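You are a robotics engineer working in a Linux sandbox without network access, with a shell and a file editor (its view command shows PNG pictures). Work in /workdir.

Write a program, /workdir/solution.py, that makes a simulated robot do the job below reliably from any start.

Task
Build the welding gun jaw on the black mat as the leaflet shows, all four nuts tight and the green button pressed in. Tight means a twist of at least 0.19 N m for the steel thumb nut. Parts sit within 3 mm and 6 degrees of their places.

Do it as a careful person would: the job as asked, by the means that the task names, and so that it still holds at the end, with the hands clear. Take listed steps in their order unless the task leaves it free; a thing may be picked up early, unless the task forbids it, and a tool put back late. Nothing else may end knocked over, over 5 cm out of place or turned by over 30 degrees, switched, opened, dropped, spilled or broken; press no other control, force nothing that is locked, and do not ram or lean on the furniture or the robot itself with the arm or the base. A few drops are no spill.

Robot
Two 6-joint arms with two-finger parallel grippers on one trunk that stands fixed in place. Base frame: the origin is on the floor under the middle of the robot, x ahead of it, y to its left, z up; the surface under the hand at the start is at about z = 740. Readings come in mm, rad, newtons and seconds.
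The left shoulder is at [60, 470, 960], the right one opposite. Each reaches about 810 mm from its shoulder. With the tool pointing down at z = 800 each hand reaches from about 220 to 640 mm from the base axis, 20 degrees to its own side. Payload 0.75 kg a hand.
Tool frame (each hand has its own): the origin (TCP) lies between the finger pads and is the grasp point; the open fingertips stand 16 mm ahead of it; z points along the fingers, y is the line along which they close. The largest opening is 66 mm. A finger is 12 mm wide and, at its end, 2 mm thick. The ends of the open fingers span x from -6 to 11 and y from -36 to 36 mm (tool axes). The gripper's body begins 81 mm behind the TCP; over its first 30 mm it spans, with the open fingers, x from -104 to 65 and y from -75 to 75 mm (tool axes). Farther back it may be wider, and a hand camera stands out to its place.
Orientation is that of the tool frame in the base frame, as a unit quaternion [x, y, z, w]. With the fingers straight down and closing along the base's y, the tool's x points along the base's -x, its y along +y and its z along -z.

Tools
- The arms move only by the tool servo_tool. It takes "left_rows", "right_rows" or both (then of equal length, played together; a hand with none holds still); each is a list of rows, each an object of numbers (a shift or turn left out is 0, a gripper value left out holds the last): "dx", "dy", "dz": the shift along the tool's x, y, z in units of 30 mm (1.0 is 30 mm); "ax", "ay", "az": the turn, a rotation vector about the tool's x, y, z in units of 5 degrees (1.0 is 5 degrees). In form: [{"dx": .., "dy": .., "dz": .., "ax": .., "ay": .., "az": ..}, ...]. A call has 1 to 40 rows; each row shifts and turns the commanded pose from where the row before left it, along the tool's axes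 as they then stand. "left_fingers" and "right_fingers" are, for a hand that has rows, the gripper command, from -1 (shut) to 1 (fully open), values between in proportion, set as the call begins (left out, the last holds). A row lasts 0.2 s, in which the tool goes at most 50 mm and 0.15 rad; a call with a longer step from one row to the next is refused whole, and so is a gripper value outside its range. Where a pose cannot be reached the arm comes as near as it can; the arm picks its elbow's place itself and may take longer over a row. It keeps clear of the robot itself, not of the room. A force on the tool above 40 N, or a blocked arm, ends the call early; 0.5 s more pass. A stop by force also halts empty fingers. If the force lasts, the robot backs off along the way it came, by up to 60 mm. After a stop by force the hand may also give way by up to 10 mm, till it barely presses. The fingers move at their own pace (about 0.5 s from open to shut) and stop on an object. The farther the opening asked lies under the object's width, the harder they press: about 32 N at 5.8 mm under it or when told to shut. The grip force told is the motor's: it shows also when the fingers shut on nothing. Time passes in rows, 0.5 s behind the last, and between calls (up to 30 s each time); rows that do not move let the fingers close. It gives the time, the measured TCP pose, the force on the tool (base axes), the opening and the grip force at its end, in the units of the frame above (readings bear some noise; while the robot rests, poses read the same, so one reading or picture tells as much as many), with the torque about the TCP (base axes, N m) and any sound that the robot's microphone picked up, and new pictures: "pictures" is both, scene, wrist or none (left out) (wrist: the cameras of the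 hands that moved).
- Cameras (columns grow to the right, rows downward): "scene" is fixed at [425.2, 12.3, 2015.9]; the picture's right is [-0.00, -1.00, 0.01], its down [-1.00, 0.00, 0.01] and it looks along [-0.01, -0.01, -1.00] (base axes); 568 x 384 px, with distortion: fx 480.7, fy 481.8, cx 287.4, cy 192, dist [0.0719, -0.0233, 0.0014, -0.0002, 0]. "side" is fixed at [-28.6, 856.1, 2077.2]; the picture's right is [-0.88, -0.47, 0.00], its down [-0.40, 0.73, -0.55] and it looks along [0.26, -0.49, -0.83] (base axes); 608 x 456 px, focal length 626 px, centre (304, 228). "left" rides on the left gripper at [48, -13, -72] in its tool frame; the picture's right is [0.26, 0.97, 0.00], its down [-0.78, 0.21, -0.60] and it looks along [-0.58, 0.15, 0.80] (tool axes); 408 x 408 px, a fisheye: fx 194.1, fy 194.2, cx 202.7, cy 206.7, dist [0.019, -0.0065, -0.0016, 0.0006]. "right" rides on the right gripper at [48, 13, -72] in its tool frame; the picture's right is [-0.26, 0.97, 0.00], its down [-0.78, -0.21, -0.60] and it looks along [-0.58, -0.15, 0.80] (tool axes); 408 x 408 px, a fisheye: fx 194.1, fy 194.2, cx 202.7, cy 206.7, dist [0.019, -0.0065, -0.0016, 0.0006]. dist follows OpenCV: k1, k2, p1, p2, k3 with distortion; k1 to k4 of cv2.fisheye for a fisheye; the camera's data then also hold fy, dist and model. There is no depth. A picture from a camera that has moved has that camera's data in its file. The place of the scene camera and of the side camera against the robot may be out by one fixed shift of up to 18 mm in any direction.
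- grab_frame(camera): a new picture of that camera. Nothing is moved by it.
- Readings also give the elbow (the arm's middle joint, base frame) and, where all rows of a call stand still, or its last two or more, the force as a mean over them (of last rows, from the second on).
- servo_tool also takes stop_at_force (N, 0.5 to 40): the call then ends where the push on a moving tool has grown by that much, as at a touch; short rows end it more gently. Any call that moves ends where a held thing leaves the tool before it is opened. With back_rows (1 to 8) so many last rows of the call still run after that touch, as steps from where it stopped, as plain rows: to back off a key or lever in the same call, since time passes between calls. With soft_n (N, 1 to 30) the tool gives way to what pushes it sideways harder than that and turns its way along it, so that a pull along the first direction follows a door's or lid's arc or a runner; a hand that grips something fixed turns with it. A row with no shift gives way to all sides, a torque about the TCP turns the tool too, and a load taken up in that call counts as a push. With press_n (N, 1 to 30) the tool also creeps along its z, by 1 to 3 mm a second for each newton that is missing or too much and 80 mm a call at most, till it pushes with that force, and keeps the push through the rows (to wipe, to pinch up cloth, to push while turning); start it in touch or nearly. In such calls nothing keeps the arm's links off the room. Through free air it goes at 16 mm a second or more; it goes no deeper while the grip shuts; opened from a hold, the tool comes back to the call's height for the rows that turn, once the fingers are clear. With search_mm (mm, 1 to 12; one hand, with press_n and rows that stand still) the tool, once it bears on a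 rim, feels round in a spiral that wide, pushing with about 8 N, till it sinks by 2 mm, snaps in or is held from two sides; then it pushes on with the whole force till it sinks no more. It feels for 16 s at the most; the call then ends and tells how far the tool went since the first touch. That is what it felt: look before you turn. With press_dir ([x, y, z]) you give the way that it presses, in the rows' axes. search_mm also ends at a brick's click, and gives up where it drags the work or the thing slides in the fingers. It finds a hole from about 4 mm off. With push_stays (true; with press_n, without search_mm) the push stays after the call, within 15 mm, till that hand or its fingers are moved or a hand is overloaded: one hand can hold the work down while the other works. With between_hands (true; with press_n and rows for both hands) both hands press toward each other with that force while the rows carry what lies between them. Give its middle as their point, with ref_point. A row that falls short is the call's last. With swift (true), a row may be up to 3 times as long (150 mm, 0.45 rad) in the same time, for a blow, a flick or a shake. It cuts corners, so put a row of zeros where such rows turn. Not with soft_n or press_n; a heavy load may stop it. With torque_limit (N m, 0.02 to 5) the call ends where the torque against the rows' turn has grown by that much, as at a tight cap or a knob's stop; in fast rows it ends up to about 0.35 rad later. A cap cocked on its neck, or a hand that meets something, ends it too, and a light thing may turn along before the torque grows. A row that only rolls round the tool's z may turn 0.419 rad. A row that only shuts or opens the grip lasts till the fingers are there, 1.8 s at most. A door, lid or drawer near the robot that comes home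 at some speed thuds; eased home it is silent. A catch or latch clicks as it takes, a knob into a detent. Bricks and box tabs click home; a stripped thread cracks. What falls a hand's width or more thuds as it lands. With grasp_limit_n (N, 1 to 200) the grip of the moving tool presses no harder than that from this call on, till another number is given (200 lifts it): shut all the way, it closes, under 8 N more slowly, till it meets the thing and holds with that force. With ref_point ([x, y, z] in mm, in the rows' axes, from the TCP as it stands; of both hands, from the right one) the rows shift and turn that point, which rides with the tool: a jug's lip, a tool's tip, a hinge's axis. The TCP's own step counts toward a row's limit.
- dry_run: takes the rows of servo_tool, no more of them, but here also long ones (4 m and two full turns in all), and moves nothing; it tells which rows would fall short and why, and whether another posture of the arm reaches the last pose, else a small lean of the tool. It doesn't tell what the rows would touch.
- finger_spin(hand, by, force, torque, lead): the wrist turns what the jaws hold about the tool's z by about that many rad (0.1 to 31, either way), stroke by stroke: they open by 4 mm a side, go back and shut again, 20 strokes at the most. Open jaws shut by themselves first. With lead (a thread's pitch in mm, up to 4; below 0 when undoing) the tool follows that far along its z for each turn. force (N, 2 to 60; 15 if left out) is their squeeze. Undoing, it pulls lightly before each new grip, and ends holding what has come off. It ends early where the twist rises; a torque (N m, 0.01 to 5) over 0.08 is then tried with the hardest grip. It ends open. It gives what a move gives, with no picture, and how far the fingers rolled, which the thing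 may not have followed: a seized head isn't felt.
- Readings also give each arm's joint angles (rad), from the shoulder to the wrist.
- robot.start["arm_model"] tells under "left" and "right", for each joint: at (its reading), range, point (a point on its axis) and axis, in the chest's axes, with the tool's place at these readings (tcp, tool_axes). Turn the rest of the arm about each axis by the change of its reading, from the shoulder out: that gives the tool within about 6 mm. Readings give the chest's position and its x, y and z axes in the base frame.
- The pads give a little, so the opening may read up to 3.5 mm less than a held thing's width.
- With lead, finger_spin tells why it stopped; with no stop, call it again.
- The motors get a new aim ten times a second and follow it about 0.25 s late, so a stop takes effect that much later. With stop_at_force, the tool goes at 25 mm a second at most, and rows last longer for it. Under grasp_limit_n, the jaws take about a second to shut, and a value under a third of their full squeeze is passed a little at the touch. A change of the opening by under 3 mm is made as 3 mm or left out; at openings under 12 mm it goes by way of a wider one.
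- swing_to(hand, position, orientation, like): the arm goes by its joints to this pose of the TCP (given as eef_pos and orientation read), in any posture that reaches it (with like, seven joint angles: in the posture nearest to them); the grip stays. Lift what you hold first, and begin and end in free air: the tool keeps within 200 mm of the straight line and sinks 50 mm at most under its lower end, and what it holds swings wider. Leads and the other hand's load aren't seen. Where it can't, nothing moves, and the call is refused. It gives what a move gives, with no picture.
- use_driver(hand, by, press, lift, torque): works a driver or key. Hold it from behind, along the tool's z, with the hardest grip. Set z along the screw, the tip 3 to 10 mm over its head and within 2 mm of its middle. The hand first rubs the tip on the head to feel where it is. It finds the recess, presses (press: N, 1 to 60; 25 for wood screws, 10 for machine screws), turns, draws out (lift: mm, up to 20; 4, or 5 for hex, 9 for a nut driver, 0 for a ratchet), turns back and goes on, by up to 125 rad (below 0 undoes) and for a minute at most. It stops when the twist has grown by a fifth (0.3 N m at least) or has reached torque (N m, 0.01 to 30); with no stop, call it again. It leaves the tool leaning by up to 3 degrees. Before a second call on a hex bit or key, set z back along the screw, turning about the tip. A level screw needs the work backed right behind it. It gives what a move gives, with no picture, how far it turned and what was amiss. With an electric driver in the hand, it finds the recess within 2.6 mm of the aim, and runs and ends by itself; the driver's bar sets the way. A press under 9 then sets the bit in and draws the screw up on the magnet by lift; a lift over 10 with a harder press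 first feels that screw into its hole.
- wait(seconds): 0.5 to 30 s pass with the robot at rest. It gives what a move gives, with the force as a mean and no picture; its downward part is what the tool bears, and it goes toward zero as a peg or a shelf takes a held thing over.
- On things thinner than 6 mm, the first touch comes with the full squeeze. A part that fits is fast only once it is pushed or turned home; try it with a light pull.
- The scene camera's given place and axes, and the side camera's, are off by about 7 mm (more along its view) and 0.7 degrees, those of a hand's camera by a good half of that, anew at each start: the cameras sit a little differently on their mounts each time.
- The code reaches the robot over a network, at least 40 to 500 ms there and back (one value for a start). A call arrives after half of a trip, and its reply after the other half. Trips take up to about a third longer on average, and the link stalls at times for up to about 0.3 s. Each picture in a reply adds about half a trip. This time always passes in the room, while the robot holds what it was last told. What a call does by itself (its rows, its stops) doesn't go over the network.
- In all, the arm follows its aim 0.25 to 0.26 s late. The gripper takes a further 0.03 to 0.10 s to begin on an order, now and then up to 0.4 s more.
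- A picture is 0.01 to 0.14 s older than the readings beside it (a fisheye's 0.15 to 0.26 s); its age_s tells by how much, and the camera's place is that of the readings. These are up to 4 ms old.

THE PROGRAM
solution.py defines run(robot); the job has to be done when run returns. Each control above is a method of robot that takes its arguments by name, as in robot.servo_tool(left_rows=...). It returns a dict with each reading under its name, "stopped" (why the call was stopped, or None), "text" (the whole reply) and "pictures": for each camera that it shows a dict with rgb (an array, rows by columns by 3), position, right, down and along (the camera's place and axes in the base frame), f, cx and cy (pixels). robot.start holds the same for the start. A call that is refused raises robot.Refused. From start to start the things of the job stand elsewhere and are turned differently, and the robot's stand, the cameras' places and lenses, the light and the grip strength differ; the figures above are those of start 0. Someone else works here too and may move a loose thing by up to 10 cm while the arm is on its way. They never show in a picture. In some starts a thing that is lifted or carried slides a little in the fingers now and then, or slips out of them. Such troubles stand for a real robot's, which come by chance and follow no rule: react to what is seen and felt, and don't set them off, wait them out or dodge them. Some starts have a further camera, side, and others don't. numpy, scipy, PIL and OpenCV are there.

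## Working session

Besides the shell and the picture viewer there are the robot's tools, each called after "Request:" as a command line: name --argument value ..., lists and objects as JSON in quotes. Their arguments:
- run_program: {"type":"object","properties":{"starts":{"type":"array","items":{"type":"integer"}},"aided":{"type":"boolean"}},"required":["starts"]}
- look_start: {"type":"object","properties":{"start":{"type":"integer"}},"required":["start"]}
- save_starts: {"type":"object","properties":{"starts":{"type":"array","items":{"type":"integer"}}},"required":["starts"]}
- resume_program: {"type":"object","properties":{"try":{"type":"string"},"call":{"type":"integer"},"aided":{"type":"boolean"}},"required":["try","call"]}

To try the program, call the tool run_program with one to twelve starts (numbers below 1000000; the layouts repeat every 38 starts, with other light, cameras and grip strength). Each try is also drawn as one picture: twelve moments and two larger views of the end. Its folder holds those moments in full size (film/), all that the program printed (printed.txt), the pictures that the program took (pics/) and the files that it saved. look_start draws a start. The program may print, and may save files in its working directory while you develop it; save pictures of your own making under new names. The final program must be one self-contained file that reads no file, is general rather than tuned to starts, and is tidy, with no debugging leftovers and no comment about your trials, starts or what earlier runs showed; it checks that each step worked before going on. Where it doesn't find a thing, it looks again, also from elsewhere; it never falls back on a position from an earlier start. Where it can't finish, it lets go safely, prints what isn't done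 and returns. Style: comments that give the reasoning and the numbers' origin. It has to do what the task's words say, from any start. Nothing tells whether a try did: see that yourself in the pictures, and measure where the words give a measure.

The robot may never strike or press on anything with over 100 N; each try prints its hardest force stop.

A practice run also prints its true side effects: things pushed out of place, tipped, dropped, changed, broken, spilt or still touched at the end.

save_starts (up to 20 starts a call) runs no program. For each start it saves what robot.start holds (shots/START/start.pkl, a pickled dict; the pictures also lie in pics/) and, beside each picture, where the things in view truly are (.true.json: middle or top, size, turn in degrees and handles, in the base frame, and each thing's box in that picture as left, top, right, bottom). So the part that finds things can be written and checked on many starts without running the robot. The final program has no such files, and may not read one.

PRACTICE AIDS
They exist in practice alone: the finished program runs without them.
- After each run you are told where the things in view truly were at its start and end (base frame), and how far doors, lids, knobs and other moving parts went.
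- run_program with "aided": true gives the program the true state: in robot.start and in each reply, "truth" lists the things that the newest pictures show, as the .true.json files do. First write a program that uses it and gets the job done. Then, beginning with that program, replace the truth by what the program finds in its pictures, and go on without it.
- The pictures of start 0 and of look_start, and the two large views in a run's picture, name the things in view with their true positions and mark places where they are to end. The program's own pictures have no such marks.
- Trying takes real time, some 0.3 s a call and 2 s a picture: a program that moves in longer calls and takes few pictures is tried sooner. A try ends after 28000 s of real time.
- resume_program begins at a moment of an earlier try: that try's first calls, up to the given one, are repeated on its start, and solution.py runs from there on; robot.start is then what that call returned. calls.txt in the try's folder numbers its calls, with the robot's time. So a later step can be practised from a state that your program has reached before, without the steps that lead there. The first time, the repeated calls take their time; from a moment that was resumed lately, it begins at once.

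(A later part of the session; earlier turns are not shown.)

```bash
cd /workdir; sed -n 251,500p src/g_finder.py
```

```text
        super().__init__()
        self.bench = None  # the corners of the bench top
        self.unknown = []  # places where something shows that is none of the known things
        self.refuted = []  # (kind, place) that a close look has ruled out

    def settle(self, views):
        """Steadies the views that show known things, the most telling ones first."""
        sure = [thing for thing in self.things if thing.sure]
        amount = lambda view: sum(len(lines["points"]) for *_, lines in self.sightings(view, [t for t in sure if t not in view.used], 330))
        for count, view in sorted(((amount(view), view) for view in views), key=lambda pair: -pair[0]):
            if count > 30:
                self.steady(view)

    def start_over(self):
        """Fits all pictures anew to all that has been found, since early fits to few lines can have gone astray."""
        self.P[:] = 0
        for member in self.members:
            self.P[member.slot, member.slot] = member.prior
        for arm in {view.arm for view in self.views}:
            present = arm.q
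            arm.tool.errors.values[:] = 0
            arm.tool.absorb(-arm.tool.rest)
            for view in self.views:
                if view.arm is arm:
                    arm.tool.moved_to(view.q)
                    view.frame.reset(np.eye(4), np.zeros((6, 6)), arm.camera)
                    view.frame.hang_on(None)
                    view.used = set()
            arm.tool.moved_to(present)
        self.settle(self.views)

    def facing(self, thing, views, most=6):
        """The views that show most of a thing."""
        seen = [(sum(1 / norm(lines["points"] - view.eye) ** 2), view) for v in views for view, _, lines in self.sightings(v, [thing])]
        return [view for _, view in sorted(seen, key=lambda pair: -pair[0])[:most]]

    def find_base(self, views):
        """The first things to be found, in pictures whose poses are still several degrees off."""
        rough, tried = RESTING + spread((10, 10, 0.5), (0, 0, 3)), []
        for _, T in Relief(views).search(BASE, np.eye(3), 2, self.random, [], "black")[:4]:
            plate = self.put(BASE, T, rough)
            shares = [(self.fit([view], [plate]).share(), view) for view in self.facing(plate, views, 4)]
            self.forget(plate)
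            if shares:
                tried.append((np.mean([share for share, _ in shares]), T, max(shares, key=lambda pair: pair[0])[1]))
        share, T, view = max(tried, key=lambda entry: entry[0], default=(0, None, None))
        if share > 0.55:
            plate = self.put(BASE, T, rough)
            plate.prior = RESTING + spread((3.5, 3.5, 0.5), (0, 0, 2))
            self.steady(view)
            self.settle(self.facing(plate, [other for other in views if other.arm is view.arm], 4))
        return share > 0.55

    def overlap(self, kind, T, leave_out=()):
        """The share of a thing that would lie inside known things."""
        skin = kind.shape.skin[::1 + len(kind.shape.skin) // 300]
        points = apply(T, skin[:, :3] - 1.5 * skin[:, 3:])
        inside = np.zeros(len(points), bool)
        for thing in self.things:
            if thing not in leave_out and norm(thing.middle - apply(T, kind.shape.middle)) < thing.shape.radius + kind.shape.radius:
                inside |= thing.shape.sunk(apply(inverse(thing.T), points), 1)
        return inside.mean()

    def behind_mat(self):
        """(x, y, yaw) of a leaflet that stands a hand's width behind the mat and faces the robot."""
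        return np.r_[apply(self.one(BASE).T, (105, 225, 0))[:2], -np.pi / 2]

    def find_large(self, kind, relief, views):
        """Looks for one more thing of a large kind."""
        hints = dict(beside="wood", near=self.behind_mat()) if kind is LEAFLET else dict(beside="wood") if kind is MAT else {}
        guesses = [(merit, T) for R in kind.rests for level in ((0, 12) if kind is STRIP else (0,))
                   for merit, T in relief.search(kind, R, level, self.random, self.things, **hints)]
        if kind is RACK:  # its strips hide most of it, but tell where it may be
            guesses += [(0.5, flat_pose(*apply(strip.T, (0, y, 0))[:2], TABLE, heading(strip.T)))
                        for strip in self.all(STRIP) for y in (-29, 29) if strip.middle[2] > TABLE + 12]
        vacant = lambda T: kind is MAT or self.overlap(kind, T) < 0.12 and all(
            norm((twin.middle - apply(T, kind.shape.middle))[:2]) > 20 for twin in self.all(kind))
        guesses = sorted((guess for guess in guesses if vacant(guess[1])), key=lambda guess: -guess[0])
        level = RESTING + spread((3.5, 15 if kind is LEAFLET else 3.5, 0), (0, 0, 2))
        tried = []
        for merit, T in guesses[:6]:
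            if merit > max(0.05, 0.7 * guesses[0][0]):
                # First as lying level; only if that fits badly as leaning on something.
                for handicap, covariance in ((0, level), (0.06, self.LOOSE), (0.08, 9 * self.LOOSE))[:3 if kind in MOVABLE else 1]:
                    thing = self.put(kind, T, about_middle(kind, T, covariance))
                    match = self.fit(self.facing(thing, views, 4), [thing])
                    self.forget(thing)
                    found = nudged(T, match.steps.reshape(-1, 6).mean(0)) if match and handicap else T
                    if match and vacant(found):
                        tried.append((match.share() + 0.6 * merit - handicap, match.share(), found, self.LOOSE if handicap else level))
                    if not match or match.share() > 0.75:
                        break
        _, share, T, covariance = max(tried, key=lambda entry: entry[0], default=(0, 0, None, None))
        if share < (0.3 if kind in (LEAFLET, RACK) else 0.5):  # these two are only kept clear of
            return None
        thing = self.put(kind, T, about_middle(kind, T, covariance))
        match = self.fit(self.facing(thing, views, 6), [thing])
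        match.keep()
        thing.share, thing.sure = match.share(), kind not in (LEAFLET, RACK)
        return thing

    def find_furniture(self):
        """Finds the large things in the first round of pictures, each find steadying the pictures for the next."""
        if not self.find_base(self.views):
            return False
        for kinds in ((MAT,), (TRAY, STRAIGHT, HOOKED), (TOP, STRIP, STRIP, CYLINDER), (TRAY, STRAIGHT, HOOKED, TOP, STRIP, CYLINDER, RACK, LEAFLET)):
            if RACK in kinds:
                self.start_over()
            else:
                self.settle([view for view in self.views if TOP in kinds or view.arm.side == "left"])
            steadied = {view.arm for view in self.views if view.used}
            views = [view for view in self.views if view.arm in steadied]
            relief = Relief(views)
            for kind in kinds:
                if self.lacking([kind]):
                    self.find_large(kind, relief, views)
        self.bench = relief.bench()
        return True

    def supports(self, place, radius=9):
        """The heights above the bench of what a small thing at this place could stand on, or in."""
        around = np.vstack([place * (1, 1, 0), place * (1, 1, 0) + radius * circle(Z, 6)])
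        heights = np.arange(62, -1, -0.5)
        column = (around[:, None] + (TABLE + heights[:, None]) * Z).reshape(-1, 3)
        solid = np.zeros(len(column), bool)
        levels = set()
        for thing in self.things:
            if thing.kind not in (LEAFLET, *SMALL) and norm((thing.middle - place)[:2]) < thing.shape.radius + radius:
                solid |= thing.shape.depth(apply(inverse(thing.T), column)) < 0
                for x, y, z0, z1, _ in thing.shape.bores:
                    if norm((apply(thing.T, (x, y, z1)) - place)[:2]) < radius:
                        levels |= {thing.T[2, 3] - TABLE + z for z in (z0, z0 + 5)}
        solid[len(heights) - 1::len(heights)] = True
        levels |= set(heights[solid.reshape(len(around), -1).argmax(1)])
        levels = sorted(levels)
        return [level for k, level in enumerate(levels) if k == 0 or level - levels[k - 1] > 1.4]

    def oddities(self, relief, things):
        """Places (x, y, z) where all pictures show something that is not known, the clearest first."""
        for sheet in relief.sheets:
            sheet.mark_odd(things, self.bench)
        levels, layers = (8, 16, 26, 36), []
        for level in levels:
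            seen = relief.gather([sheet.weight * (1 - sheet.blind) for sheet in relief.sheets], level)
            odd = relief.gather([sheet.weight * (1 - sheet.blind) * cv2.GaussianBlur(sheet.odd, (0, 0), 2) for sheet in relief.sheets], level)
            layers.append(odd / (seen + 0.35))
        best, level = np.max(layers, 0), np.argmax(layers, 0)
        inner = cv2.fillConvexPoly(np.zeros(relief.SIZE, np.uint8), relief.cells(self.bench), 1)
        best *= cv2.erode(inner, np.ones((5, 5)))
        cells = np.argwhere((best >= cv2.dilate(best, np.ones((13, 13)))) & (best > 0.22))
        cells = cells[np.argsort(-best[tuple(cells.T)])[:40]]
        return [(best[tuple(cell)], np.r_[relief.places(cell), TABLE + levels[level[tuple(cell)]]]) for cell in cells]

    def guesses(self, glances, place, kinds):
        """(merit, kind, T) for each way in which a thing of these kinds could be at a place, best first."""
        levels, found = self.supports(place), []
        for kind in kinds:
            steps = np.arange(-6, 7) * 1.5 if kind is not WHITE_WASHER else np.arange(-14, 15) * 2.0
            grid = np.array(list(itertools.product(steps, steps, np.array(levels) - levels[0])))
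            if sum(np.maximum(glance.paint(kind.shape.paint[0])[36:-36, 36:-36], 0).sum() for glance in glances) < 6 * len(glances):
                continue
            for R in kind.rests + ([rot(Y * a * DEG) for a in (35, 60, 120, 145)] if kind is NUT and len(levels) > 1 else []):
                yaws = [0] if abs(R[2, 2]) > 0.99 else np.arange(0, 180 if kind.two_faced else 360, 30) * DEG
                best = []
                for yaw in yaws:
                    T = kind.resting(rot(Z * yaw) @ R, *place[:2], TABLE + levels[0])
                    merits = sum(glance.merits(kind, T, grid) for glance in glances)
                    best.append((merits.max(), kind, shifted(T, grid[merits.argmax()])))
                found.append(max(best, key=lambda guess: guess[0]))
        return sorted(found, key=lambda guess: -guess[0])

    def identify(self, sheets, place, kinds):
        """What is at a place: (merit per picture, share of its lines seen, kind, T) for the likeliest answers."""
        others = [(t.shape, t.T) for t in self.things if t.kind is not MAT]
        around = place + 8 * np.vstack([circle(Z, 4), Z])
        sheets = [(sheet.view.sees(around, others).mean() ** 2 / norm(place - sheet.eye), sheet) for sheet in sheets]
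        sheets = [sheet for worth, sheet in sorted(sheets, key=lambda pair: -pair[0])[:4] if worth > 1 / 450]
        if not sheets:
            return []
        glances, answers = [Glance(sheet, place) for sheet in sheets], []
        guesses = self.guesses(glances, place, kinds)
        for merit, kind, T in guesses[:5]:
            if merit > 0.5 * max(guesses[0][0], 0):
                upright = abs(T[2, 2]) > 0.99
                thing = self.put(kind, T, about_middle(kind, T, spread((1.2, 1.2, 1.5), (2, 2, 0) if upright else 9)))
                match = self.fit([sheet.view for sheet in sheets], [thing], least=3)
                self.forget(thing)
                if match:
                    T = nudged(T, match.steps.reshape(-1, 6).mean(0))
                    merit = sum(glance.merits(kind, T, np.zeros((1, 3)), others)[0] for glance in glances)
                    answers.append((merit / len(glances), match.share(), kind, T))
        return sorted(answers, key=lambda answer: -answer[0])

    def confirm(self, thing):
        """Decides afresh, from the present close pictures, what small part is at a thing's place and how it lies."""
        others = [other for other in self.things if other is not thing]
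        sheets = [Sheet(view) for view in self.views]
        for sheet in sheets:
            sheet.mark_odd(others, self.bench)
        self.things.remove(thing)
        answers = self.identify(sheets, thing.middle, SMALL)
        self.things.append(thing)
        self.answers = answers
        own = [answer for answer in answers if answer[2] is thing.kind and answer[0] > max(6, 0.75 * answers[0][0])]
        if own:
            T = own[0][3]
            thing.reset(T, about_middle(thing.kind, T, spread(1, (1, 1, 0) if abs(T[2, 2]) > 0.99 else 4)))
            match = self.fit(self.views, [thing], least=3)
            match.keep()
        else:
            self.refuted.append((thing.kind, thing.middle))
        return bool(own)

    def lacking(self, kinds):
        return [kind for kind in kinds for _ in range(kind.count - len(self.all(kind)))]

    def find_small(self, relief):
        """Adds the small parts that are lacking and show in a relief."""
        odd = self.oddities(relief, self.things)
        lacking = set(self.lacking(SMALL))
        tries = [(place, lacking) for _, place in odd]
        # Washers hardly stand out of the tray, but its stands are made for them.
        tries += [(apply(tray.T, (x, y, 29)), lacking & {WHITE_WASHER, BROWN_WASHER}) for tray in self.all(TRAY) for x, y, _ in TRAY_STANDS]
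        answers = [(*answer, k) for k, (place, kinds) in enumerate(tries) for answer in self.identify(relief.sheets, place, kinds)]
        self.answers, explained = answers, set()
        for merit, share, kind, T, k in sorted(answers, key=lambda answer: -answer[0]):
            ruled_out = [thing.middle for thing in self.all(*SMALL)] + [place for refuted, place in self.refuted if refuted is kind and merit < 25]
            taken = any(norm(place - apply(T, kind.shape.middle)) < 11 for place in ruled_out)
            if merit > 4 and share > 0.3 and self.lacking([kind]) and k not in explained and not taken and self.overlap(kind, T) < 0.3:
                thing = self.put(kind, T, about_middle(kind, T, spread(1, (1.5, 1.5, 0) if abs(T[2, 2]) > 0.99 else 5)))
                thing.merit, thing.share, thing.sure = merit, share, False
                explained.add(k)
        self.unknown = [place for _, place in odd if all(norm((thing.middle - place)[:2]) > thing.shape.radius + 4 for thing in self.all(*SMALL))]


def about_middle(kind, T, covariance):
    """The covariance of a pose whose turns are about the thing's middle, not its origin."""
    M = carry(-T[:3, :3] @ kind.shape.middle)
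    return M @ covariance @ M.T
```

```bash
cd /workdir; cat src/h_planner.py
```

```text
# ----------------------------------------------------------------------------------------------
# Planning: where the gripper has room, how to hold a part, and how to get it from here to there
# ----------------------------------------------------------------------------------------------
def draw_heights(heights, corner, shape, T):
    """Raises a map of 1 mm cells to the upper side of a shape."""
    for piece in shape.pieces:
        if piece.planes is not None:
            cloud = apply(T, np.vstack([piece.skin[:, :3], piece.creases[:, :3], getattr(piece, "corners", piece.skin[:, :3])]))
            low, high = (np.clip(np.rint(end[:2] - corner).astype(int) + pad, 0, heights.shape) for end, pad in ((cloud.min(0), -5), (cloud.max(0), 6)))
            x, y = np.ogrid[low[0]:high[0], low[1]:high[1]]
            top, bottom = np.inf, -np.inf
            for plane in piece.planes:
                n = T[:3, :3] @ plane[:3]
                level = (plane[3] + n @ T[:3, 3] - n[0] * (x + corner[0]) - n[1] * (y + corner[1])) / (n[2] if abs(n[2]) > 1e-4 else 1e-4)
                top, bottom = (np.minimum(top, level), bottom) if n[2] > -1e-4 else (top, np.maximum(bottom, level))
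            cells = heights[low[0]:high[0], low[1]:high[1]]
            np.maximum(cells, np.where(top > bottom, top, 0), out=cells)


class Ground:
    """The height of everything on the bench. Hands come and go straight up and down, so this is all that they can meet."""
    CORNER, SIZE = np.array([100.0, -750]), (850, 1550)

    def __init__(self, things):
        self.heights = np.full(self.SIZE, TABLE, np.float32)
        for shape, T in [(PLATFORM, np.eye(4))] + [(thing.shape, thing.T) for thing in things]:
            draw_heights(self.heights, self.CORNER, shape, T)
        self.grown = {0: self.heights}

    @classmethod
    def cells(cls, points):
        return np.clip(np.rint(points[:, :2] - cls.CORNER).astype(np.int32), 0, np.int32(cls.SIZE) - 1)

    def under(self, points, margin):
        """The greatest height within margin (mm) of each point."""
        if margin not in self.grown:
            self.grown[margin] = cv2.dilate(self.heights, cv2.getStructuringElement(cv2.MORPH_ELLIPSE if margin < 9 else cv2.MORPH_RECT, (2 * margin + 1,) * 2))
        return self.grown[margin][tuple(self.cells(points).T)]

    def wants(self, arm, T, openings):
        """The gripper's points at T, and how much higher each would have to be to clear the ground."""
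        blade = FINGERS[1].cloud[FINGERS[1].cloud[:, 2] > -25]
        blades = apply(T, np.vstack([(blade + Y * opening / 2) * (1, side, 1) for opening in openings for side in (1, -1)]))
        rest = np.vstack([apply(U, shape.cloud) for shape, U in arm.pieces(max(openings))])
        rest = apply(T, rest[rest[:, 2] <= -25])
        # The blades are placed by sight to a millimetre or two; the rest of the gripper is known less well.
        return np.vstack([blades, rest]), np.r_[self.under(blades, 2) + 0.8 - blades[:, 2], self.under(rest, 7) + 5 - rest[:, 2]]

    def rise(self, arm, T):
        """How much higher than T the hand, with what it holds, has to be to travel safely."""
        points = [apply(U, shape.cloud[::3]) for shape, U in arm.pieces(OPEN) + arm.pieces(OPEN / 3)[:2]]
        points += [apply(arm.held.local, arm.held.shape.cloud[::2])] if arm.held else []
        points = apply(T, np.vstack(points))
        return (self.under(points, 13) + 18 - points[:, 2]).max()

    def route(self, arm, T):
        """Joint readings that take the hand up, across by its joints, and down to T."""
        lifts = np.maximum([self.rise(arm, U) for U in (arm.T, T)], 0.0)
        for _ in range(12):
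            ends = [arm.within_reach(shifted(U, Z * lift)) for U, lift in zip((arm.T, T), lifts)]
            first, last = (arm.tool.readings_for(end) for end in ends)
            shares = np.linspace(0, 1, int((abs(last - first) * (2, 2, 2, 1, 1, 1)).max() / 0.125) + 2)
            across = first + shares[:, None] * (last - first)
            wanted = max(self.rise(arm, arm.tool.truly(q)) for q in across)
            if wanted < 3:
                down = [arm.tool.readings_for(arm.within_reach(shifted(T, Z * lift))) for lift in np.linspace(lifts[1], 0, int(lifts[1] / 25) + 2)]
                return arm.line(ends[0], step=25) + list(across[1:]) + down[1:]
            heights = np.array([end[2, 3] for end in ends])
            lifts += np.maximum(heights.min() + min(wanted, 40) + 3 - heights, 0)
        raise Trouble("no way is clear for the hand")


def grips_of(kind):
    """Every way to hold a kind of thing: the tool's pose in the thing's frame, the width, and a cost."""
    pinches = kind.grips
    if kind.profile:
        z0, z1, width = max(kind.profile, key=lambda step: step[2])
        pinches = [((0, 0, z), width, Y, 0.06 * rank) for rank, z in enumerate((z1 - 8, (z0 + z1) / 2) if z1 - z0 > 15 else ((z0 + z1) / 2,))]
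    sides = [R for R in kind.rests if not kind.profile and abs(R[0, 0]) > 0.99]  # the cylinder may lie on any of its four
    found = []
    for (point, width, across, cost), R in itertools.product(pinches, sides or [np.eye(3)]):
        for lean in np.arange(-180, 180, 7.5) if kind.profile else np.arange(-52.5, 53, 7.5):
            for turn in (0,) if kind.profile else (0, np.pi):
                for depth in (9, 6.5, 4, 2, 0.7):  # how far the fingertips reach past the point
                    T = pose(point, R.T @ turn_onto(Y, across) @ rot(Y * lean * DEG) @ DOWN @ rot(Z * turn)) @ pose((-PAD_X, 0, depth - TIP_Z))
                    hand = np.vstack([FINGERS[s].cloud[::2] + s * Y * (width / 2 + 2) for s in (1, -1)])
                    if kind.profile or not kind.shape.sunk(apply(T, hand), -1.2).any():
                        found.append((T, width, cost + 0.25 * (1 - depth / 9) ** 2 + 0.2 * (depth < 1)))
    return dict(zip(("T", "width", "cost"), map(np.array, zip(*found))))


def look_alikes(kind, T):
    """The poses in which a thing takes up the same room as at T, including any flipped over."""
    if not kind.profile:
        return np.array([T, T @ flat_pose(0, 0, 0, np.pi)] if kind.two_faced else [T])
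    axis = T[:3, 2]
    if abs(axis[2]) < 0.95:  # a lying part is taken with the fingers level, or nearly
        side = unit(np.cross(Z, axis))
        T, turns = pose(T[:3, 3], np.c_[np.cross(side, axis), side, axis]), np.add.outer((0, 180), (0, 12, -12, 24, -24)).ravel()
    else:
        turns = range(0, 360, 15)
    flips = [np.eye(4), pose(Z * kind.height, rot(Y * np.pi))][:1 + kind.two_faced]
    return np.array([T @ flip @ flat_pose(0, 0, 0, turn * DEG) for flip in flips for turn in turns])


class Stop:
    """One pose of a part on its way, with the cost of each grip there.

    lift: how far the part has to move straight up or down here. drop: how far above it may be let go.
    fussy: the part is to be fitted here, which wants a firm grip and an upright tool.
    """

    def __init__(self, kind, T, lift=30, drop=0, fussy=False, cost=0.0):
        self.T, self.poses, self.lift, self.drop, self.fussy, self.cost = T, look_alikes(kind, T), lift, drop, fussy, cost

    def rate(self, arms, grips, grace=0):
        """Costs by arm, grip and look-alike, from the joints' ranges alone; grace (mm and degrees) eases the limits."""
        self.arms, self.grips, self.grace, self.checked = arms, grips, grace, {}
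        self.tools = self.poses @ grips["T"][:, None]
        lifted = self.tools + np.outer(np.r_[Z * self.lift, 0], (0, 0, 0, 1))
        lean = np.arccos(np.clip(-self.tools[..., 2, 2], -1, 1))
        costs = []
        for arm in arms:
            slack = np.minimum(arm.tool.slack(self.tools), arm.tool.slack(lifted))
            cost = self.cost + (1.5 if self.fussy else 0.25) * (lean / (45 * DEG)) ** 2 + 0.3 * np.exp(-np.maximum(slack, 0) / (7 * DEG))
            cost += 0.02 * abs(arm.tool.solve(self.tools)[..., 5])
            cost[self.fussy & (grips["cost"] >= 1)] = np.inf
            costs.append(np.where((slack > (1.5 - grace) * DEG) & (lean < (56 + 2 * grace) * DEG), cost, np.inf))
        self.costs = np.array(costs)
        self.best = self.costs.min(-1)

    def check(self, a, g, judge):
        """Finds the best look-alike for which arm a with grip g truly has room."""
        if (a, g) in self.checked:
            return False
        best = (np.inf, None)
        for k in np.argsort(self.costs[a, g]):
            if self.costs[a, g, k] >= best[0]:
                break
            extra, choice = judge(self.arms[a], self.tools[g, k], self.grips["width"][g], self.drop + self.grace)
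            if self.costs[a, g, k] + extra < best[0]:
                best = (self.costs[a, g, k] + extra, dict(choice, tool=self.tools[g, k], part=self.poses[k]))
        self.best[a, g], self.checked[a, g] = best
        return True


class Planner:
    """Plans for one part in the scene as it now is."""
    GRIPS = {}

    def __init__(self, scene, arms, thing):
        self.scene, self.arms, self.thing, self.kind = scene, arms, thing, thing.kind
        others = [other for other in scene.things if other is not thing]
        self.loose = [other for other in others if other.kind in SMALL and not other.built]
        self.ground, self.fixed = Ground(others), Ground([other for other in others if other not in self.loose])

    @classmethod
    def grips(cls, kind):
        if kind not in cls.GRIPS:
            cls.GRIPS[kind] = grips_of(kind)
        return cls.GRIPS[kind]

    def judge(self, arm, T, width, drop):
        """The cost of the gripper's surroundings at T, with the opening, the rise and the small parts to clear away first."""
        best = (np.inf, {})
        for cost, opening in ((0, min(width + 16, OPEN)), (0.15, width + 7)):
            if self.fixed.wants(arm, T, (width, opening))[1].max() <= drop:
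                points, wanted = self.ground.wants(arm, T, (width, opening))
                hits = points[wanted > drop, :2]
                blockers = {min(self.loose, key=lambda other: norm(other.middle[:2] - hit) - other.shape.radius) for hit in hits[::1 + len(hits) // 8]}
                rise = float(np.clip(wanted.max(), 0, drop))
                cost += 1.5 * len(blockers) + 0.025 * rise
                if cost < best[0]:
                    best = (cost, dict(opening=opening, rise=rise, blockers=blockers))
                if best[0] < 0.15:
                    break
        return best

    def riders(self, T):
        """The loose small parts that are on, in or under the way of this part at pose T."""
        heights = np.zeros(Ground.SIZE, np.float32)
        draw_heights(heights, Ground.CORNER, self.kind.shape, T)
        cloud = apply(T, self.kind.shape.cloud)
        found = []
        for other in self.loose:
            covered = heights[tuple(Ground.cells(other.cloud).T)] > 0
            beneath = cloud[norm(cloud[:, :2] - other.middle[:2]) < other.shape.radius + 3, 2].min(initial=np.inf)
            if covered.mean() > 0.1 and other.cloud[:, 2].max() > beneath - 2:
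                found.append(other)
        return found

    def spots(self, near):
        """Stops on bare wood not far from near: for each way to lie, the best for each arm and for a change of arms."""
        kind, free = self.kind, np.zeros(Ground.SIZE, np.uint8)
        cv2.fillConvexPoly(free, np.rint(self.scene.bench[:, 1::-1] - Ground.CORNER[::-1]).astype(np.int32), 1)
        free &= self.ground.heights < TABLE + 0.5
        for place in self.scene.unknown:
            cv2.circle(free, tuple(map(int, place[1::-1] - Ground.CORNER[::-1])), 12, 0, -1)
        room = cv2.distanceTransform(free, cv2.DIST_L2, 5)
        cells = np.argwhere(room[::10, ::10] > 26) * 10
        places = cells + Ground.CORNER
        reach = np.array([norm(places - arm.tool.shoulder[:2]) for arm in self.arms])
        awkward = np.maximum(reach - 540, 0) + 2 * np.maximum(340 - reach, 0) + np.maximum(290 - places[:, 0], 0)
        roomy = np.minimum(room[tuple(cells.T)], 75) - 0.08 * norm(places - near[:2])
        stops = []
        for R in kind.rests[:1] if kind is CYLINDER else kind.rests:
            upright = kind.profile and abs(R[2, 2]) > 0.99
            for yaw in (0,) if upright else np.arange(0, 180 if kind.two_faced else 360, 22.5) * DEG:
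                T = kind.resting(rot(Z * yaw) @ R, 0, 0, TABLE)
                T = shifted(T, -apply(T, kind.grips[0][0] if kind.grips else kind.shape.middle) * (1, 1, 0))
                outline = apply(T, kind.shape.cloud[::1 + len(kind.shape.cloud) // 120])[:, :2]
                clear = room[tuple(Ground.cells((places[:, None] + outline).reshape(-1, 2)).T)].reshape(len(places), -1).min(1)
                worth = np.where(clear > 12, roomy + np.minimum(clear, 30), -np.inf)
                for best in {np.argmax(worth - cost) for cost in (*awkward, awkward.max(0))}:
                    if clear[best] > 12:
                        stops.append(Stop(kind, shifted(T, np.r_[places[best], 0]), cost=0.002 * (105 - worth[best])))
        return stops

    def plan(self, goals, between=(), grips=None, arms=None, grace=0):
        """The first leg (arm, grip, start, end, cost of all legs) of the cheapest way to one of goals, or None.

        Only the stops on the way that looks cheapest are checked for room, until one holds.
        """
        held, arms, grips = grips is not None, arms or self.arms, grips or self.grips(self.kind)
        stops = [Stop(self.kind, self.thing.T)] + list(goals) + list(between)
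        for stop in stops:
            stop.rate(arms, grips, grace)
        if held:
            stops[0].best[:], stops[0].checked = 0, dict.fromkeys(np.ndindex(stops[0].best.shape), {})
        while True:
            table = np.array([stop.best.ravel() for stop in stops])
            spent, ways = np.r_[0, np.full(len(stops) - 1, np.inf)], [[] for _ in stops]
            for _ in range(4):
                sources = (spent[:, None] + table).argmin(0)
                totals = (spent[:, None] + table).min(0) + np.tile(grips["cost"], len(arms)) + 1 + table
                better = [(k, totals[k].argmin()) for k in range(1, len(stops)) if totals[k].min() < spent[k] - 1e-9]
                for k, total, way in [(k, totals[k, c], ways[sources[c]] + [(sources[c], k, *divmod(c, len(grips["cost"])))]) for k, c in better]:
                    spent[k], ways[k] = total, way
            goal = 1 + spent[1:1 + len(goals)].argmin() if goals else 0
            if not ways[goal]:
                return None
            if not any(stops[k].check(a, g, self.judge) for *ends, a, g in ways[goal] for k in ends):
                _, end, a, g = ways[goal][0]
                return {"arm": arms[a], "width": grips["width"][g], "seen at": stops[0].T, "start": stops[0].checked[a, g],
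                        "stop": stops[end], "end": stops[end].checked[a, g], "cost": spent[goal]}
```

```bash
cd /workdir; cat src/i_hands.py
```

```text
# ----------------------------------------------------------------------------------------------
# Looking, travelling, picking up and putting down
# ----------------------------------------------------------------------------------------------
def leaning(lean, towards, looks):
    """The tool pointing down with its camera looking along azimuth looks, then leaned towards an azimuth."""
    return rot(np.array([np.sin(towards), -np.cos(towards), 0]) * lean) @ rot(Z * looks) @ DOWN


def azimuth(v):
    return np.arctan2(v[1], v[0])


class Hands:
    def __init__(self, robot):
        self.scene = Finder()
        self.arms = [Arm(robot, self.scene, side) for side in ("left", "right")]
        self.busy = None  # the arm that is over the bench; the other one is parked
        self.lost = []  # (kind, last place) of the parts that have gone astray
        self.upset = False  # a step has been broken off, and the hand is wherever that happened

    def ground(self, arm):
        return Ground([thing for thing in self.scene.things if thing is not arm.held])

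    def home(self, arm):
        return pose((330, 640 * arm.sign, 1000), DOWN)

    def park(self):
        if self.busy:
            arm = self.busy
            arm.follow(self.ground(arm).route(arm, self.home(arm)), opening=OPEN)
            arm.swing(arm.q)
            self.busy = None

    def travel(self, arm, T, ground=None, **options):
        """Goes to T, or as near above it as is safe."""
        if self.busy is not arm:
            self.park()
        self.busy, ground = arm, ground or self.ground(arm)
        T = arm.within_reach(shifted(T, Z * max(ground.rise(arm, T), 0)))
        return arm.follow(ground.route(arm, T), 32 if arm.held else 45, **options)

    def look(self, arm, unsure=None):
        """Learns from the picture of the arm's last move, or from a new one."""
        if arm.side not in (arm.reply.get("pictures") or {}):
            arm.follow([], picture=True)
        view = self.scene.take(arm, arm.reply["pictures"].pop(arm.side))
        view.steadied = self.scene.steady(view, (arm.held, unsure))
        if arm.held and not self.track(arm.held, [view]):
            # It may have slid along the pads, or swung between them.
            pivot = carry(arm.held.local[:3, 3] - (PAD_X, 0, TIP_Z - 5))
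            self.track(arm.held, [view], 0.6, pivot @ spread((4, 0.3, 4), (0.5, 10, 0.5)) @ pivot.T)
        return view

    def glance(self, arm, unsure=None):
        view = self.look(arm, unsure)
        self.scene.drop_views()
        return view

    def track(self, thing, views, least=0.45, doubt=None):
        """Fits one thing to pictures, with more doubt if it isn't where it should be. Gives the share of lines found."""
        doubt = about_middle(thing.kind, thing.local, thing.wobble(2.5, 4)) if doubt is None else doubt
        for extra, needed in ((0 * doubt, 0.7), (doubt, least)):
            thing.loosen(extra)
            match = self.scene.fit(views, [thing], least=3)
            if match and match.share() > needed:
                match.keep()
                return match.share()
            thing.loosen(-extra)
        return 0

    def viewpoint(self, arm, place, turn, back=45, height=60):
        """A pose from which the camera sees a place at a slant between the open fingers, turned so far from the arm's line."""
        towards = azimuth(arm.radial(place))
        lean = np.arcsin(np.clip((norm((place - arm.tool.shoulder)[:2]) - back - 550) / HAND, 0, 0.55))
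        way = np.array([np.cos(towards + turn), np.sin(towards + turn), 0])
        position = place + height * Z - back * way
        position[0] = max(position[0], 270)
        return pose(position, leaning(lean, towards, towards + turn))

    def nearest_arm(self, place):
        """The busy arm if it reaches well enough."""
        return min(self.arms, key=lambda arm: max(norm((place - arm.tool.shoulder)[:2]), 640) + 10 * (arm is not self.busy) + 0.01 * norm(place - arm.tool.shoulder))

    def look_round(self, thing):
        """Takes views of a thing from two sides."""
        arm = self.nearest_arm(thing.middle)
        thing.sure, ground = False, self.ground(arm)
        self.scene.drop_views()
        for turn in (35 * DEG, -35 * DEG)[::1 if arm.q[5] < 0 else -1]:
            self.travel(arm, self.viewpoint(arm, thing.middle, turn, 45, 60 if thing.kind in SMALL else 100), ground, picture=True, opening=OPEN)
            self.look(arm)
        return self.scene.views

    def examine(self, thing):
        """Makes sure of what a loose thing is and how it lies."""
        views = self.look_round(thing)
        found = self.scene.confirm(thing) if thing.kind in SMALL else self.track(thing, views, 0.55)
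        self.scene.drop_views()
        if not found:
            raise self.lose(thing)
        thing.sure = True

    def stations(self, arm, again=False):
        """Rows of views that cover the bench: some looking ahead, and one back towards the robot.

        A second round stands between the places of the first and also looks farther out.
        """
        ys = np.array((620, 480, 340, 200, 60) if arm.sign > 0 else (-400, -240, -80)) - 70 * again
        rows = ((410, 0, 28), (520, 22, 28), (600, 35, 20), (350, 0, None)) if again else ((370, 0, 28), (540, 22, 28), (330, 0, None))
        for row, (x, lean, turn) in enumerate(rows):
            for i, y in enumerate(ys[::(-1) ** row]):
                towards = azimuth(arm.radial(np.array([x, y, 0])))
                looks = (-1) ** (i + again) * turn * DEG if turn else towards - arm.sign * (150 - 45 * (i % 2)) * DEG
                yield arm.within_reach(pose((x, y, 885), leaning(lean * DEG, towards, looks)))

    def search(self, kind, near=None):
        """Looks for a lacking part: round where it last was, then all over the bench, then closely at all that is unexplained."""
        scene, known = self.scene, len(self.scene.all(kind))
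        rounds = [[(arm, T) for arm in self.arms for T in self.stations(arm, True)]]
        if near is not None:
            arm = self.nearest_arm(near)
            places = [near + rot(Z * azimuth(arm.radial(near))) @ (x, y, 0) for x, y in ((-70, -65), (-70, 65), (0, 0), (50, 65), (50, -65))]
            rounds.insert(0, [(arm, self.viewpoint(arm, place, turn * DEG, 30, 125)) for place, turn in zip(places, (25, -25, 0, -35, 35))])
        for stations in rounds:
            scene.drop_views()
            ground = Ground(scene.things)
            for arm, T in stations:
                self.travel(arm, T, ground, picture=True, opening=OPEN)
                self.look(arm)
            relief = Relief(scene.views)
            scene.find_small(relief) if kind in SMALL else scene.find_large(kind, relief, scene.views)
            scene.drop_views()
            if len(scene.all(kind)) > known:
                return scene.all(kind)[-1]
        for place in scene.unknown[:12] if kind in SMALL else ():
            thing = scene.put(kind, kind.resting(np.eye(3), *place[:2], place[2] - 8), scene.LOOSE)
            try:
                self.examine(thing)
                return thing
            except Trouble:
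                if thing in scene.things:
                    scene.forget(thing)
                    raise
                self.lost.pop()
        raise Trouble(f"the {kind.name} was not found")

    def lose(self, thing):
        self.scene.drop_views()
        self.scene.forget(thing)
        self.lost.append((thing.kind, np.r_[thing.middle[:2], TABLE + 15]))
        return Trouble(f"the {thing.kind.name} is not where it was")

    def close_on(self, thing, leg):
        """Closes the fingers on a thing as a leg of a plan says."""
        arm, start = leg["arm"], leg["start"]
        grip = inverse(leg["seen at"]) @ start["tool"]
        self.travel(arm, thing.T @ grip, picture=True, opening=start["opening"])
        seen = self.track(thing, [self.look(arm, thing)], 0.5)
        self.scene.drop_views()
        if not seen or norm(thing.T[:3, 3] - leg["seen at"][:3, 3]) > 8:
            raise Trouble(f"the {thing.kind.name} has moved")
        arm.follow(arm.line(shifted(thing.T @ grip, 8 * Z), thing.T @ grip), 12, picture=True, free=False)
        self.glance(arm)
        miss = gap(arm.T, thing.T @ grip)[:3] @ arm.T[:3, :3]
        if (abs(miss) > (1.5, 2.5, 1.0)).any():
            arm.follow(arm.line(thing.T @ grip), 12, free=False)
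        arm.servo([{}] * 3, opening=0)
        if not -3.5 < arm.width - leg["width"] < 2.5:
            trouble = Trouble(f"the fingers shut to {arm.width:.0f} mm on the {thing.kind.name}")
            arm.servo([{}] * 2, opening=start["opening"])
            raise trouble

    def take_hold(self, arm, thing):
        """The pads have centred the thing and squared it to themselves; the rest of its pose stays as seen."""
        arm.held, arm.held_width, arm.tool.payload, thing.sure = thing, arm.width, thing.kind.mass, False
        thing.hang_on(arm.tool)
        thing.loosen(about_middle(thing.kind, thing.local, spread((0.5, 3, 0.5), (3, 1, 3))))
        R, point = thing.local[:3, :3], np.array([PAD_X, 0, TIP_Z - 5])
        if thing.kind.profile:
            centre = thing.local[:3, 3] + R[:, 2] * (R[:, 2] @ (point - thing.local[:3, 3]))
            square = [R[:, 2]]
        else:
            centre = min((apply(thing.local, pinch) for pinch, _ in thing.kind.grips), key=lambda pinch: norm(pinch - point))
            square = sorted(R.T, key=lambda axis: abs(axis[1]))[:2]
        J = np.zeros((1 + len(square), len(self.scene.P)))
        J[:, thing.slot] = [carry(centre - thing.local[:3, 3])[1]] + [np.r_[0, 0, 0, np.cross(axis, Y)] for axis in square]
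        self.scene.observe(J, -np.r_[centre[1], np.array(square)[:, 1]], np.r_[0.3, [0.7 * DEG] * len(square)])

    def held_grip(self, arm):
        """The grip as it has turned out, in the form that the planner takes."""
        thing = arm.held
        if thing.kind.profile:
            side = thing.local[1, :3]
            thing.local = thing.local @ flat_pose(0, 0, 0, np.arctan2(-side[0], side[1]))
        return dict(T=inverse(thing.local)[None], width=np.array([arm.width + 1]), cost=np.zeros(1))

    def let_go(self, arm, opening, parent=None):
        thing, arm.held, arm.tool.payload = arm.held, None, 0.0
        thing.hang_on(parent)
        arm.servo([{}] * 3, opening=opening)
        arm.droop[:] = 0
        return thing

    def put_down(self, arm, end):
        thing = arm.held
        target = lambda: end["part"] @ inverse(thing.local)
        self.travel(arm, target(), picture=True)
        self.glance(arm)
        arm.follow(arm.line(shifted(target(), (6 + end["rise"]) * Z), shifted(target(), (end["rise"] - 0.5) * Z)), 10, free=False)
        self.let_go(arm, end["opening"])
        thing.reset(end["part"], about_middle(thing.kind, end["part"], RESTING + spread((2, 2, 0.5), (0, 0, 3))))
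        arm.follow(arm.line(shifted(arm.T, 25 * Z)), 15, free=False)

    def set_aside(self, arm):
        """Lays the held part on a free spot of the bench, or failing that on what is right below it."""
        thing, planner = arm.held, Planner(self.scene, self.arms, arm.held)
        leg = planner.plan(planner.spots(thing.middle), (), self.held_grip(arm), [arm], 4)
        room = (thing.cloud[:, 2] - planner.ground.under(thing.cloud, 0)).min()
        self.put_down(arm, leg["end"] if leg else dict(part=shifted(thing.T, -room * Z), rise=0, opening=arm.width + 10))

    def recover(self):
        """After a mishap: gets the busy hand up and empty."""
        arm = self.busy
        self.scene.drop_views()
        if arm is None:
            return
        arm.servo([{}] * 2)
        if arm.emptied:
            self.lose(self.let_go(arm, OPEN / 2))
        elif not arm.held:
            arm.servo([{}] * 3, opening=arm.width + 8)
        arm.follow(arm.line(shifted(arm.T, max(self.ground(arm).rise(arm, arm.T), 5) * Z)), 15, picture=True, free=False)
        self.glance(arm)
        if arm.held:
            self.set_aside(arm)

    def persist(self, step, *arguments, patience=8):
        """Repeats a step until it says that it is done, clearing up after each mishap."""
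        mishaps = []
        for _ in range(3 * patience):
            try:
                if self.upset:
                    self.recover()
                self.upset = False
                while self.lost:
                    self.search(*self.lost.pop())
                if step(*arguments):
                    return
            except Trouble as trouble:
                self.upset = True
                mishaps.append(str(trouble))
                if len(mishaps) >= patience:
                    break
        raise Trouble("; ".join(dict.fromkeys(mishaps)) or "the step came to no end")
```

```bash
cd /workdir; sed -n 1,255p src/j_build.py
```

```text
# ----------------------------------------------------------------------------------------------
# Building: the leaflet's steps, and fitting a held part over its studs
# ----------------------------------------------------------------------------------------------
class Seat:
    """A part's place in the base plate's frame. gates: the heights at which a close fit begins on the way
    down. drop: how far the part may slide by itself, if the gripper has no room. tips: how it is
    expected to tip until the handle plate holds it down. on: the tipping seat that it lies on."""

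    def __init__(self, kind, xy, z, gates, drop=0, tips=None, on=None, home=None):
        self.kind, self.T, self.gates, self.drop, self.tips, self.on, self.home = kind, flat_pose(*xy, z), gates, drop, tips, on, home
        self.thing, self.place, self.twist, self.done = None, None, 0, False

    @property
    def tipped(self):
        if self.on:
            return self.on.thing.local @ inverse(self.on.T)
        return np.eye(4) if self.tips is None else self.tips

    @property
    def steady(self):
        return self.on is None and self.tips is None and self.kind not in (CYLINDER, PIN)


def tipping(edge, towards, degrees):
    """The motion of something that tips over an edge of what it lies on."""
    return pose(edge, rot(unit(np.cross(Z, towards)) * degrees * DEG)) @ pose(-np.array(edge))


def leaflet_steps():
    A, B, P, C = STUDS.values()
    between = np.add(A, B) / 2
    sleeves = 38.0  # the tops of the bush and the sleeves, 30 mm on the plate's 8
    # Both arms are heavier at their tubes, and tip as far as their holes' play or the mat lets them.
    straight = Seat(STRAIGHT, A, 14, [sleeves], 1, tipping((112.5, 0, 14), X, 4))
    hooked = Seat(HOOKED, P, 14, [sleeves], 1, tipping((142, 59, 14), (0.92, 0.38, 0), 6.5))
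    return [Seat(BUSH, P, 8, [SHORT], 25), Seat(SLEEVE, A, 8, [LONG], 25), Seat(SLEEVE, B, 8, [LONG], 25),
            Seat(WHITE_WASHER, P, 8, [sleeves], 12), Seat(STRIP, between, 8, [sleeves], 5), straight, hooked,
            Seat(WHITE_WASHER, P, 32, [sleeves], 2, on=hooked), Seat(STRIP, between, 32, [sleeves], 2, on=straight),
            Seat(CYLINDER, C, 8, [SHORT], 1), Seat(SPACER, C, 20, [SHORT], 25), Seat(PIN, LEVER_HOLE, 14, [28, 20], 2),
            Seat(TOP, A, 38, [LONG, SHORT], 1), Seat(BROWN_WASHER, A, 46, [LONG], 8), Seat(BROWN_WASHER, B, 46, [LONG], 8),
            # A nut sinks 3 mm before its thread begins, and is home 8 mm lower.
            *(Seat(NUT, stud, top - 3, [top + 1], 1, home=top - 11) for stud, top in ((A, LONG), (B, LONG), (P, SHORT), (C, SHORT))),
            Seat(BUTTON, BUTTON_HOLE, 43, [46], home=39)]


class Fitting:
    """Brings a held part down to its seat."""

    def __init__(self, builder, arm, seat, end):
        self.builder, self.arm, self.seat, self.end, self.base, self.thing = builder, arm, seat, end, builder.base, arm.held
        self.twin = inverse(builder.seat_stop(seat).T) @ end["part"]  # which of its look-alikes the part is held as
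        self.gate = seat.gates[0]
        self.grip = self.thing.local

    @property
    def place(self):
        """Where the part belongs, in the base plate's frame. The rod's eye and the pin go where the lever truly is."""
        T, scene = self.seat.T, self.builder.scene
        lever = lambda: apply(scene.one(HOOKED).local, (0, 50, 6))
        if self.seat.kind is CYLINDER:
            T = T @ flat_pose(0, 0, 0, azimuth(lever() - T[:3, 3]))
        if self.seat.kind is PIN:
            T = flat_pose(*(lever() if self.gate < 25 else apply(scene.one(CYLINDER).local, (125, 0, 20)))[:2], T[2, 3])
        return T @ self.twin

    @property
    def miss(self):
        return gap(self.place, inverse(self.base.T) @ self.thing.T)

    @property
    def height(self):
        """Of the part's lowest face, at the hole that is nearest to the fingers."""
        return self.seat.T[2, 3] + (apply(inverse(self.base.T) @ self.thing.T, self.key) - apply(self.place, self.key))[2]

    @property
    def key(self):
        return np.array({STRAIGHT: (95, 0, 0), TOP: (55, 45, 0)}.get(self.seat.kind, (0, 0, 0)), float)

    def target(self, height, aside=(0, 0), turn=0):
        """The tool's pose for the part at this height. If a touch has tilted it in the pads, the tool doesn't follow."""
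        wanted = self.base.T @ shifted(self.place, np.r_[aside, height - self.seat.T[2, 3]]) @ flat_pose(0, 0, 0, turn)
        tool = wanted @ inverse(self.grip)
        tool = nudged(tool, gap(tool @ self.thing.local, wanted) * (0, 0, 0, 0, 0, not self.seat.kind.profile))
        return shifted(tool, apply(wanted, self.key) - apply(tool @ self.thing.local, self.key))

    def look(self, touched=True):
        arm, thing, scene = self.arm, self.thing, self.builder.scene
        thing.loosen(about_middle(thing.kind, thing.local, thing.wobble(0.3, 0.7)))
        if touched:
            self.base.loosen(Builder.JOSTLED)
        view = self.builder.look(arm)
        for kind in {CYLINDER: (HOOKED,), PIN: (HOOKED, CYLINDER)}.get(thing.kind, ()):
            scene.one(kind).loosen(spread(0.2, (0.3, 0.3, 0.3 + 0.5 * touched)))
            self.builder.track(scene.one(kind), [view])
        scene.drop_views()
        if not touched:
            self.grip = thing.local

    def go(self, *heights, step=20.0, pace=8, touched=True):
        self.arm.follow(self.arm.line(*map(self.target, heights), step=step), pace, picture=True, free=not touched)
        self.look(touched)

    def wobble(self, height):
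        """Rubs the part round on the rim in a spiral, turning it a little to and fro, so that it drops in."""
        turns = np.arange(14) * np.pi / 4
        circle = np.minimum(1 + turns / 2, 3)[:, None] * np.c_[np.cos(turns), np.sin(turns)]
        twists = np.sin(1.5 * turns) * (0.8 * DEG if self.seat.kind in (STRIP, STRAIGHT, TOP) else 0)
        poses = [self.target(height, aside, twist) for aside, twist in zip(circle, twists)] + [self.target(height)]
        self.arm.follow([self.arm.tool.readings_for(T) for T in poses], picture=True, free=False)
        self.look()

    def approach(self):
        self.builder.travel(self.arm, self.target(self.gate + 4), picture=True)
        self.look(False)
        if self.gate < SHORT and self.seat.kind not in (PIN, BUTTON):
            self.go(LONG + 5, pace=12, touched=False)

    def enter(self, gate):
        """Gets the part past the rim at a gate."""
        self.gate = gate
        for attempt in range(8):
            self.go(*(gate + above for above in ((9, 3) if gate == self.seat.gates[0] else (2,))), touched=gate != self.seat.gates[0])
            depth = 8 if self.seat.on else 6  # the arm pushes with about 1.5 N for each mm that it falls short
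            self.go(gate - depth, step=2, pace=3)
            if self.height > gate - 2.2:
                self.wobble(gate - depth + 1)
            if self.height <= gate - 2.2:
                return
        raise Trouble(f"the {self.seat.kind.name} does not go on")

    def lower(self):
        goal = self.seat.T[2, 3] + self.end["rise"]
        for attempt in range(4):
            if self.height < goal + 1.5:
                return
            self.wobble(max(self.height - 5, goal - 2)) if attempt % 2 else self.go(goal - 1, step=5, pace=6)


class Screwing:
    """Runs a nut down its stud and tightens it, stroke by stroke.

    Where the arm cannot stand upright over the stud, the leaning hand swings round it on a cone.
    """
    PITCH, HEAD, OPENING = 1.25, 10.0, 36.0  # an M8 thread; the middle of the nut's head; 6 mm clear on each side
    STEP = 7.5 * DEG
    TIGHT, MOST = 0.19, 0.32  # N m: as the task asks; where a stroke ends, to spare the thread
    IDLE = 0.04  # the wrist's own friction, as it reads while a free nut is turned

    def __init__(self, builder, seat):
        self.builder, self.seat, self.nut, self.base = builder, seat, seat.thing, builder.base
        self.arm, self.grip, self.turns = self.longest_stroke()

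    @property
    def foot(self):
        return self.nut.local[2, 3]

    def tool(self, turn, foot, grip=None):
        return self.base.T @ flat_pose(*self.seat.T[:2, 3], foot, turn) @ (self.grip if grip is None else grip)

    def longest_stroke(self):
        """The arm, the grip and the run of clockwise turns that have both reach and room all the way down."""
        ground = Ground([thing for thing in self.builder.scene.things if thing is not self.nut])
        turns, best = -self.STEP * np.arange(96), (0,)
        # The first lean puts the wrist right over the stud. The tips stay 3 mm above the washer.
        for lean in (-PAD_X / (HAND + 11), *np.radians(np.r_[10:46:5, -10:-46:-5])):
            grip = pose(self.HEAD * Z, rot(Y * lean) @ DOWN) @ pose((-PAD_X, 0, 7 - TIP_Z))
            poses = np.array([[self.tool(turn, foot, grip) for turn in turns[:48]] for foot in (self.seat.home, LONG + 10)])
            for arm in self.builder.arms:
                slack, run = arm.tool.slack(poses).min(0), 0
                able = [s > 2 * DEG and ground.wants(arm, T, (24, self.OPENING))[1].max() < 1 for s, T in zip(slack, poses[0])]
                for k, ok in enumerate(able + able):
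                    run = min(run + 1, 44) * ok
                    worth = (run - 1) * (1 - abs(lean)) * (1 + 0.02 * (arm is self.builder.busy))
                    if worth > best[0]:
                        best = (worth, arm, grip, turns[k + 1 - run:k + 1])
        if not best[0] or len(best[3]) < 5:
            raise Trouble("no hand can turn the nut")
        return best[1:]

    def look(self):
        self.base.loosen(Builder.JOSTLED)
        self.nut.loosen(spread((0.05, 0.05, 0.7), (0.2, 0.2, 0)))
        seen = self.builder.track(self.nut, [self.builder.look(self.arm, self.nut)])
        self.builder.scene.drop_views()
        return seen

    def readings(self, turns, sink=0.0):
        """The joints' way through these turns, from where the shoulder and the elbow now are."""
        move = self.arm.by_wrist(self.tool(turns[0], self.foot), apply(self.base.T, (*self.seat.T[:2, 3], self.foot + self.HEAD)))
        return [self.arm.tool.readings_for(move @ self.tool(turn, self.foot - sink * (turns[0] - turn) / (2 * np.pi))) for turn in turns]

    def take_up(self, back):
        """Opens, goes back through some turns, and makes sure of the height."""
        arm = self.arm
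        arm.follow([arm.q] * 3 + [arm.tool.readings_for(self.tool(turn, self.foot)) for turn in back], opening=self.OPENING, picture=True)
        if not self.look() and not self.look():
            raise Trouble("the nut has come off its stud")
        for _ in range(3):
            miss = gap(self.tool(back[-1], self.foot), arm.T)[:3]
            if -2 - min(self.foot - self.seat.home, 1) < miss[2] < 2 and norm(miss[:2]) < 4:
                break
            arm.follow(arm.line(self.tool(back[-1], self.foot)), 8)

    def stroke(self, turns, probes):
        """Shuts and turns, the last probes steps one by one. Gives the turns made, and the greatest twist felt after those steps."""
        arm, path, twists = self.arm, self.readings(turns, self.PITCH), [0]
        split = max(len(path) - probes, 1)
        for part in [path[:1] * 3 + path[:split]] + [[q] for q in path[split:]]:
            reply = arm.follow(part, free=False, opening=0, torque_limit=self.MOST)
            twists.append(reply[arm.side + "_wrist_torque"][2] - self.IDLE)
            if reply["stopped"]:
                break
        return turns[:1 + np.argmin([norm(q - arm.q) for q in path])], max(twists)

    def tighten(self):
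        """Turns the nut until it has borne the twist asked for in two strokes. Gives the greatest twist."""
        arm, twists, made = self.arm, [], None
        middle = self.turns[max(len(self.turns) // 2 - 7, 0):][:15]
        for _ in range(int(12 * 2 * np.pi / (self.turns[0] - self.turns[-1])) + 6):
            turns = middle if twists or self.seat.twist else self.turns
            if made is None:
                self.builder.travel(arm, self.tool(turns[0], self.foot), opening=self.OPENING, picture=True)
                self.look()
                made = turns[:1]
            self.take_up(np.linspace(made[-1], turns[0], int(abs(made[-1] - turns[0]) / self.STEP + 1.5)))
            # The head has twelve flats; where the pads slip over them, the twist peaks once in four steps.
            made, twist = self.stroke(turns, 8 if turns is middle else 4 * (self.foot < self.seat.home + 3.5))
            self.nut.local = shifted(self.nut.local, Z * (made[-1] - made[0]) / (2 * np.pi) * self.PITCH * (turns is not middle))
            if self.foot < self.seat.home + 3.5 and (twists or twist > 0.6 * self.TIGHT):
                twists.append(twist)
            if sum(twist >= self.TIGHT for twist in twists) >= 2 or len(twists) >= 8:
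                break
        arm.follow([arm.q] * 3 + arm.line(shifted(arm.T, 25 * Z)), 15, picture=True, opening=self.OPENING)
        if not twists:
            raise Trouble("the nut does not run down")
        return max(twists)


class Builder(Hands):
    JOSTLED = spread((0.8, 0.8, 0), (0, 0, 0.4))  # the base plate lies loose, and any touch may shift it

    def __init__(self, robot):
        super().__init__(robot)
        self.seats = leaflet_steps()
        self.surveys = 0
        self.found_at = None  # the base plate's pose on the mat at the start

    @property
    def base(self):
        return self.scene.one(BASE)

    def survey(self):
        """Looks over the whole bench with both hands' cameras, and finds what is on it."""
```

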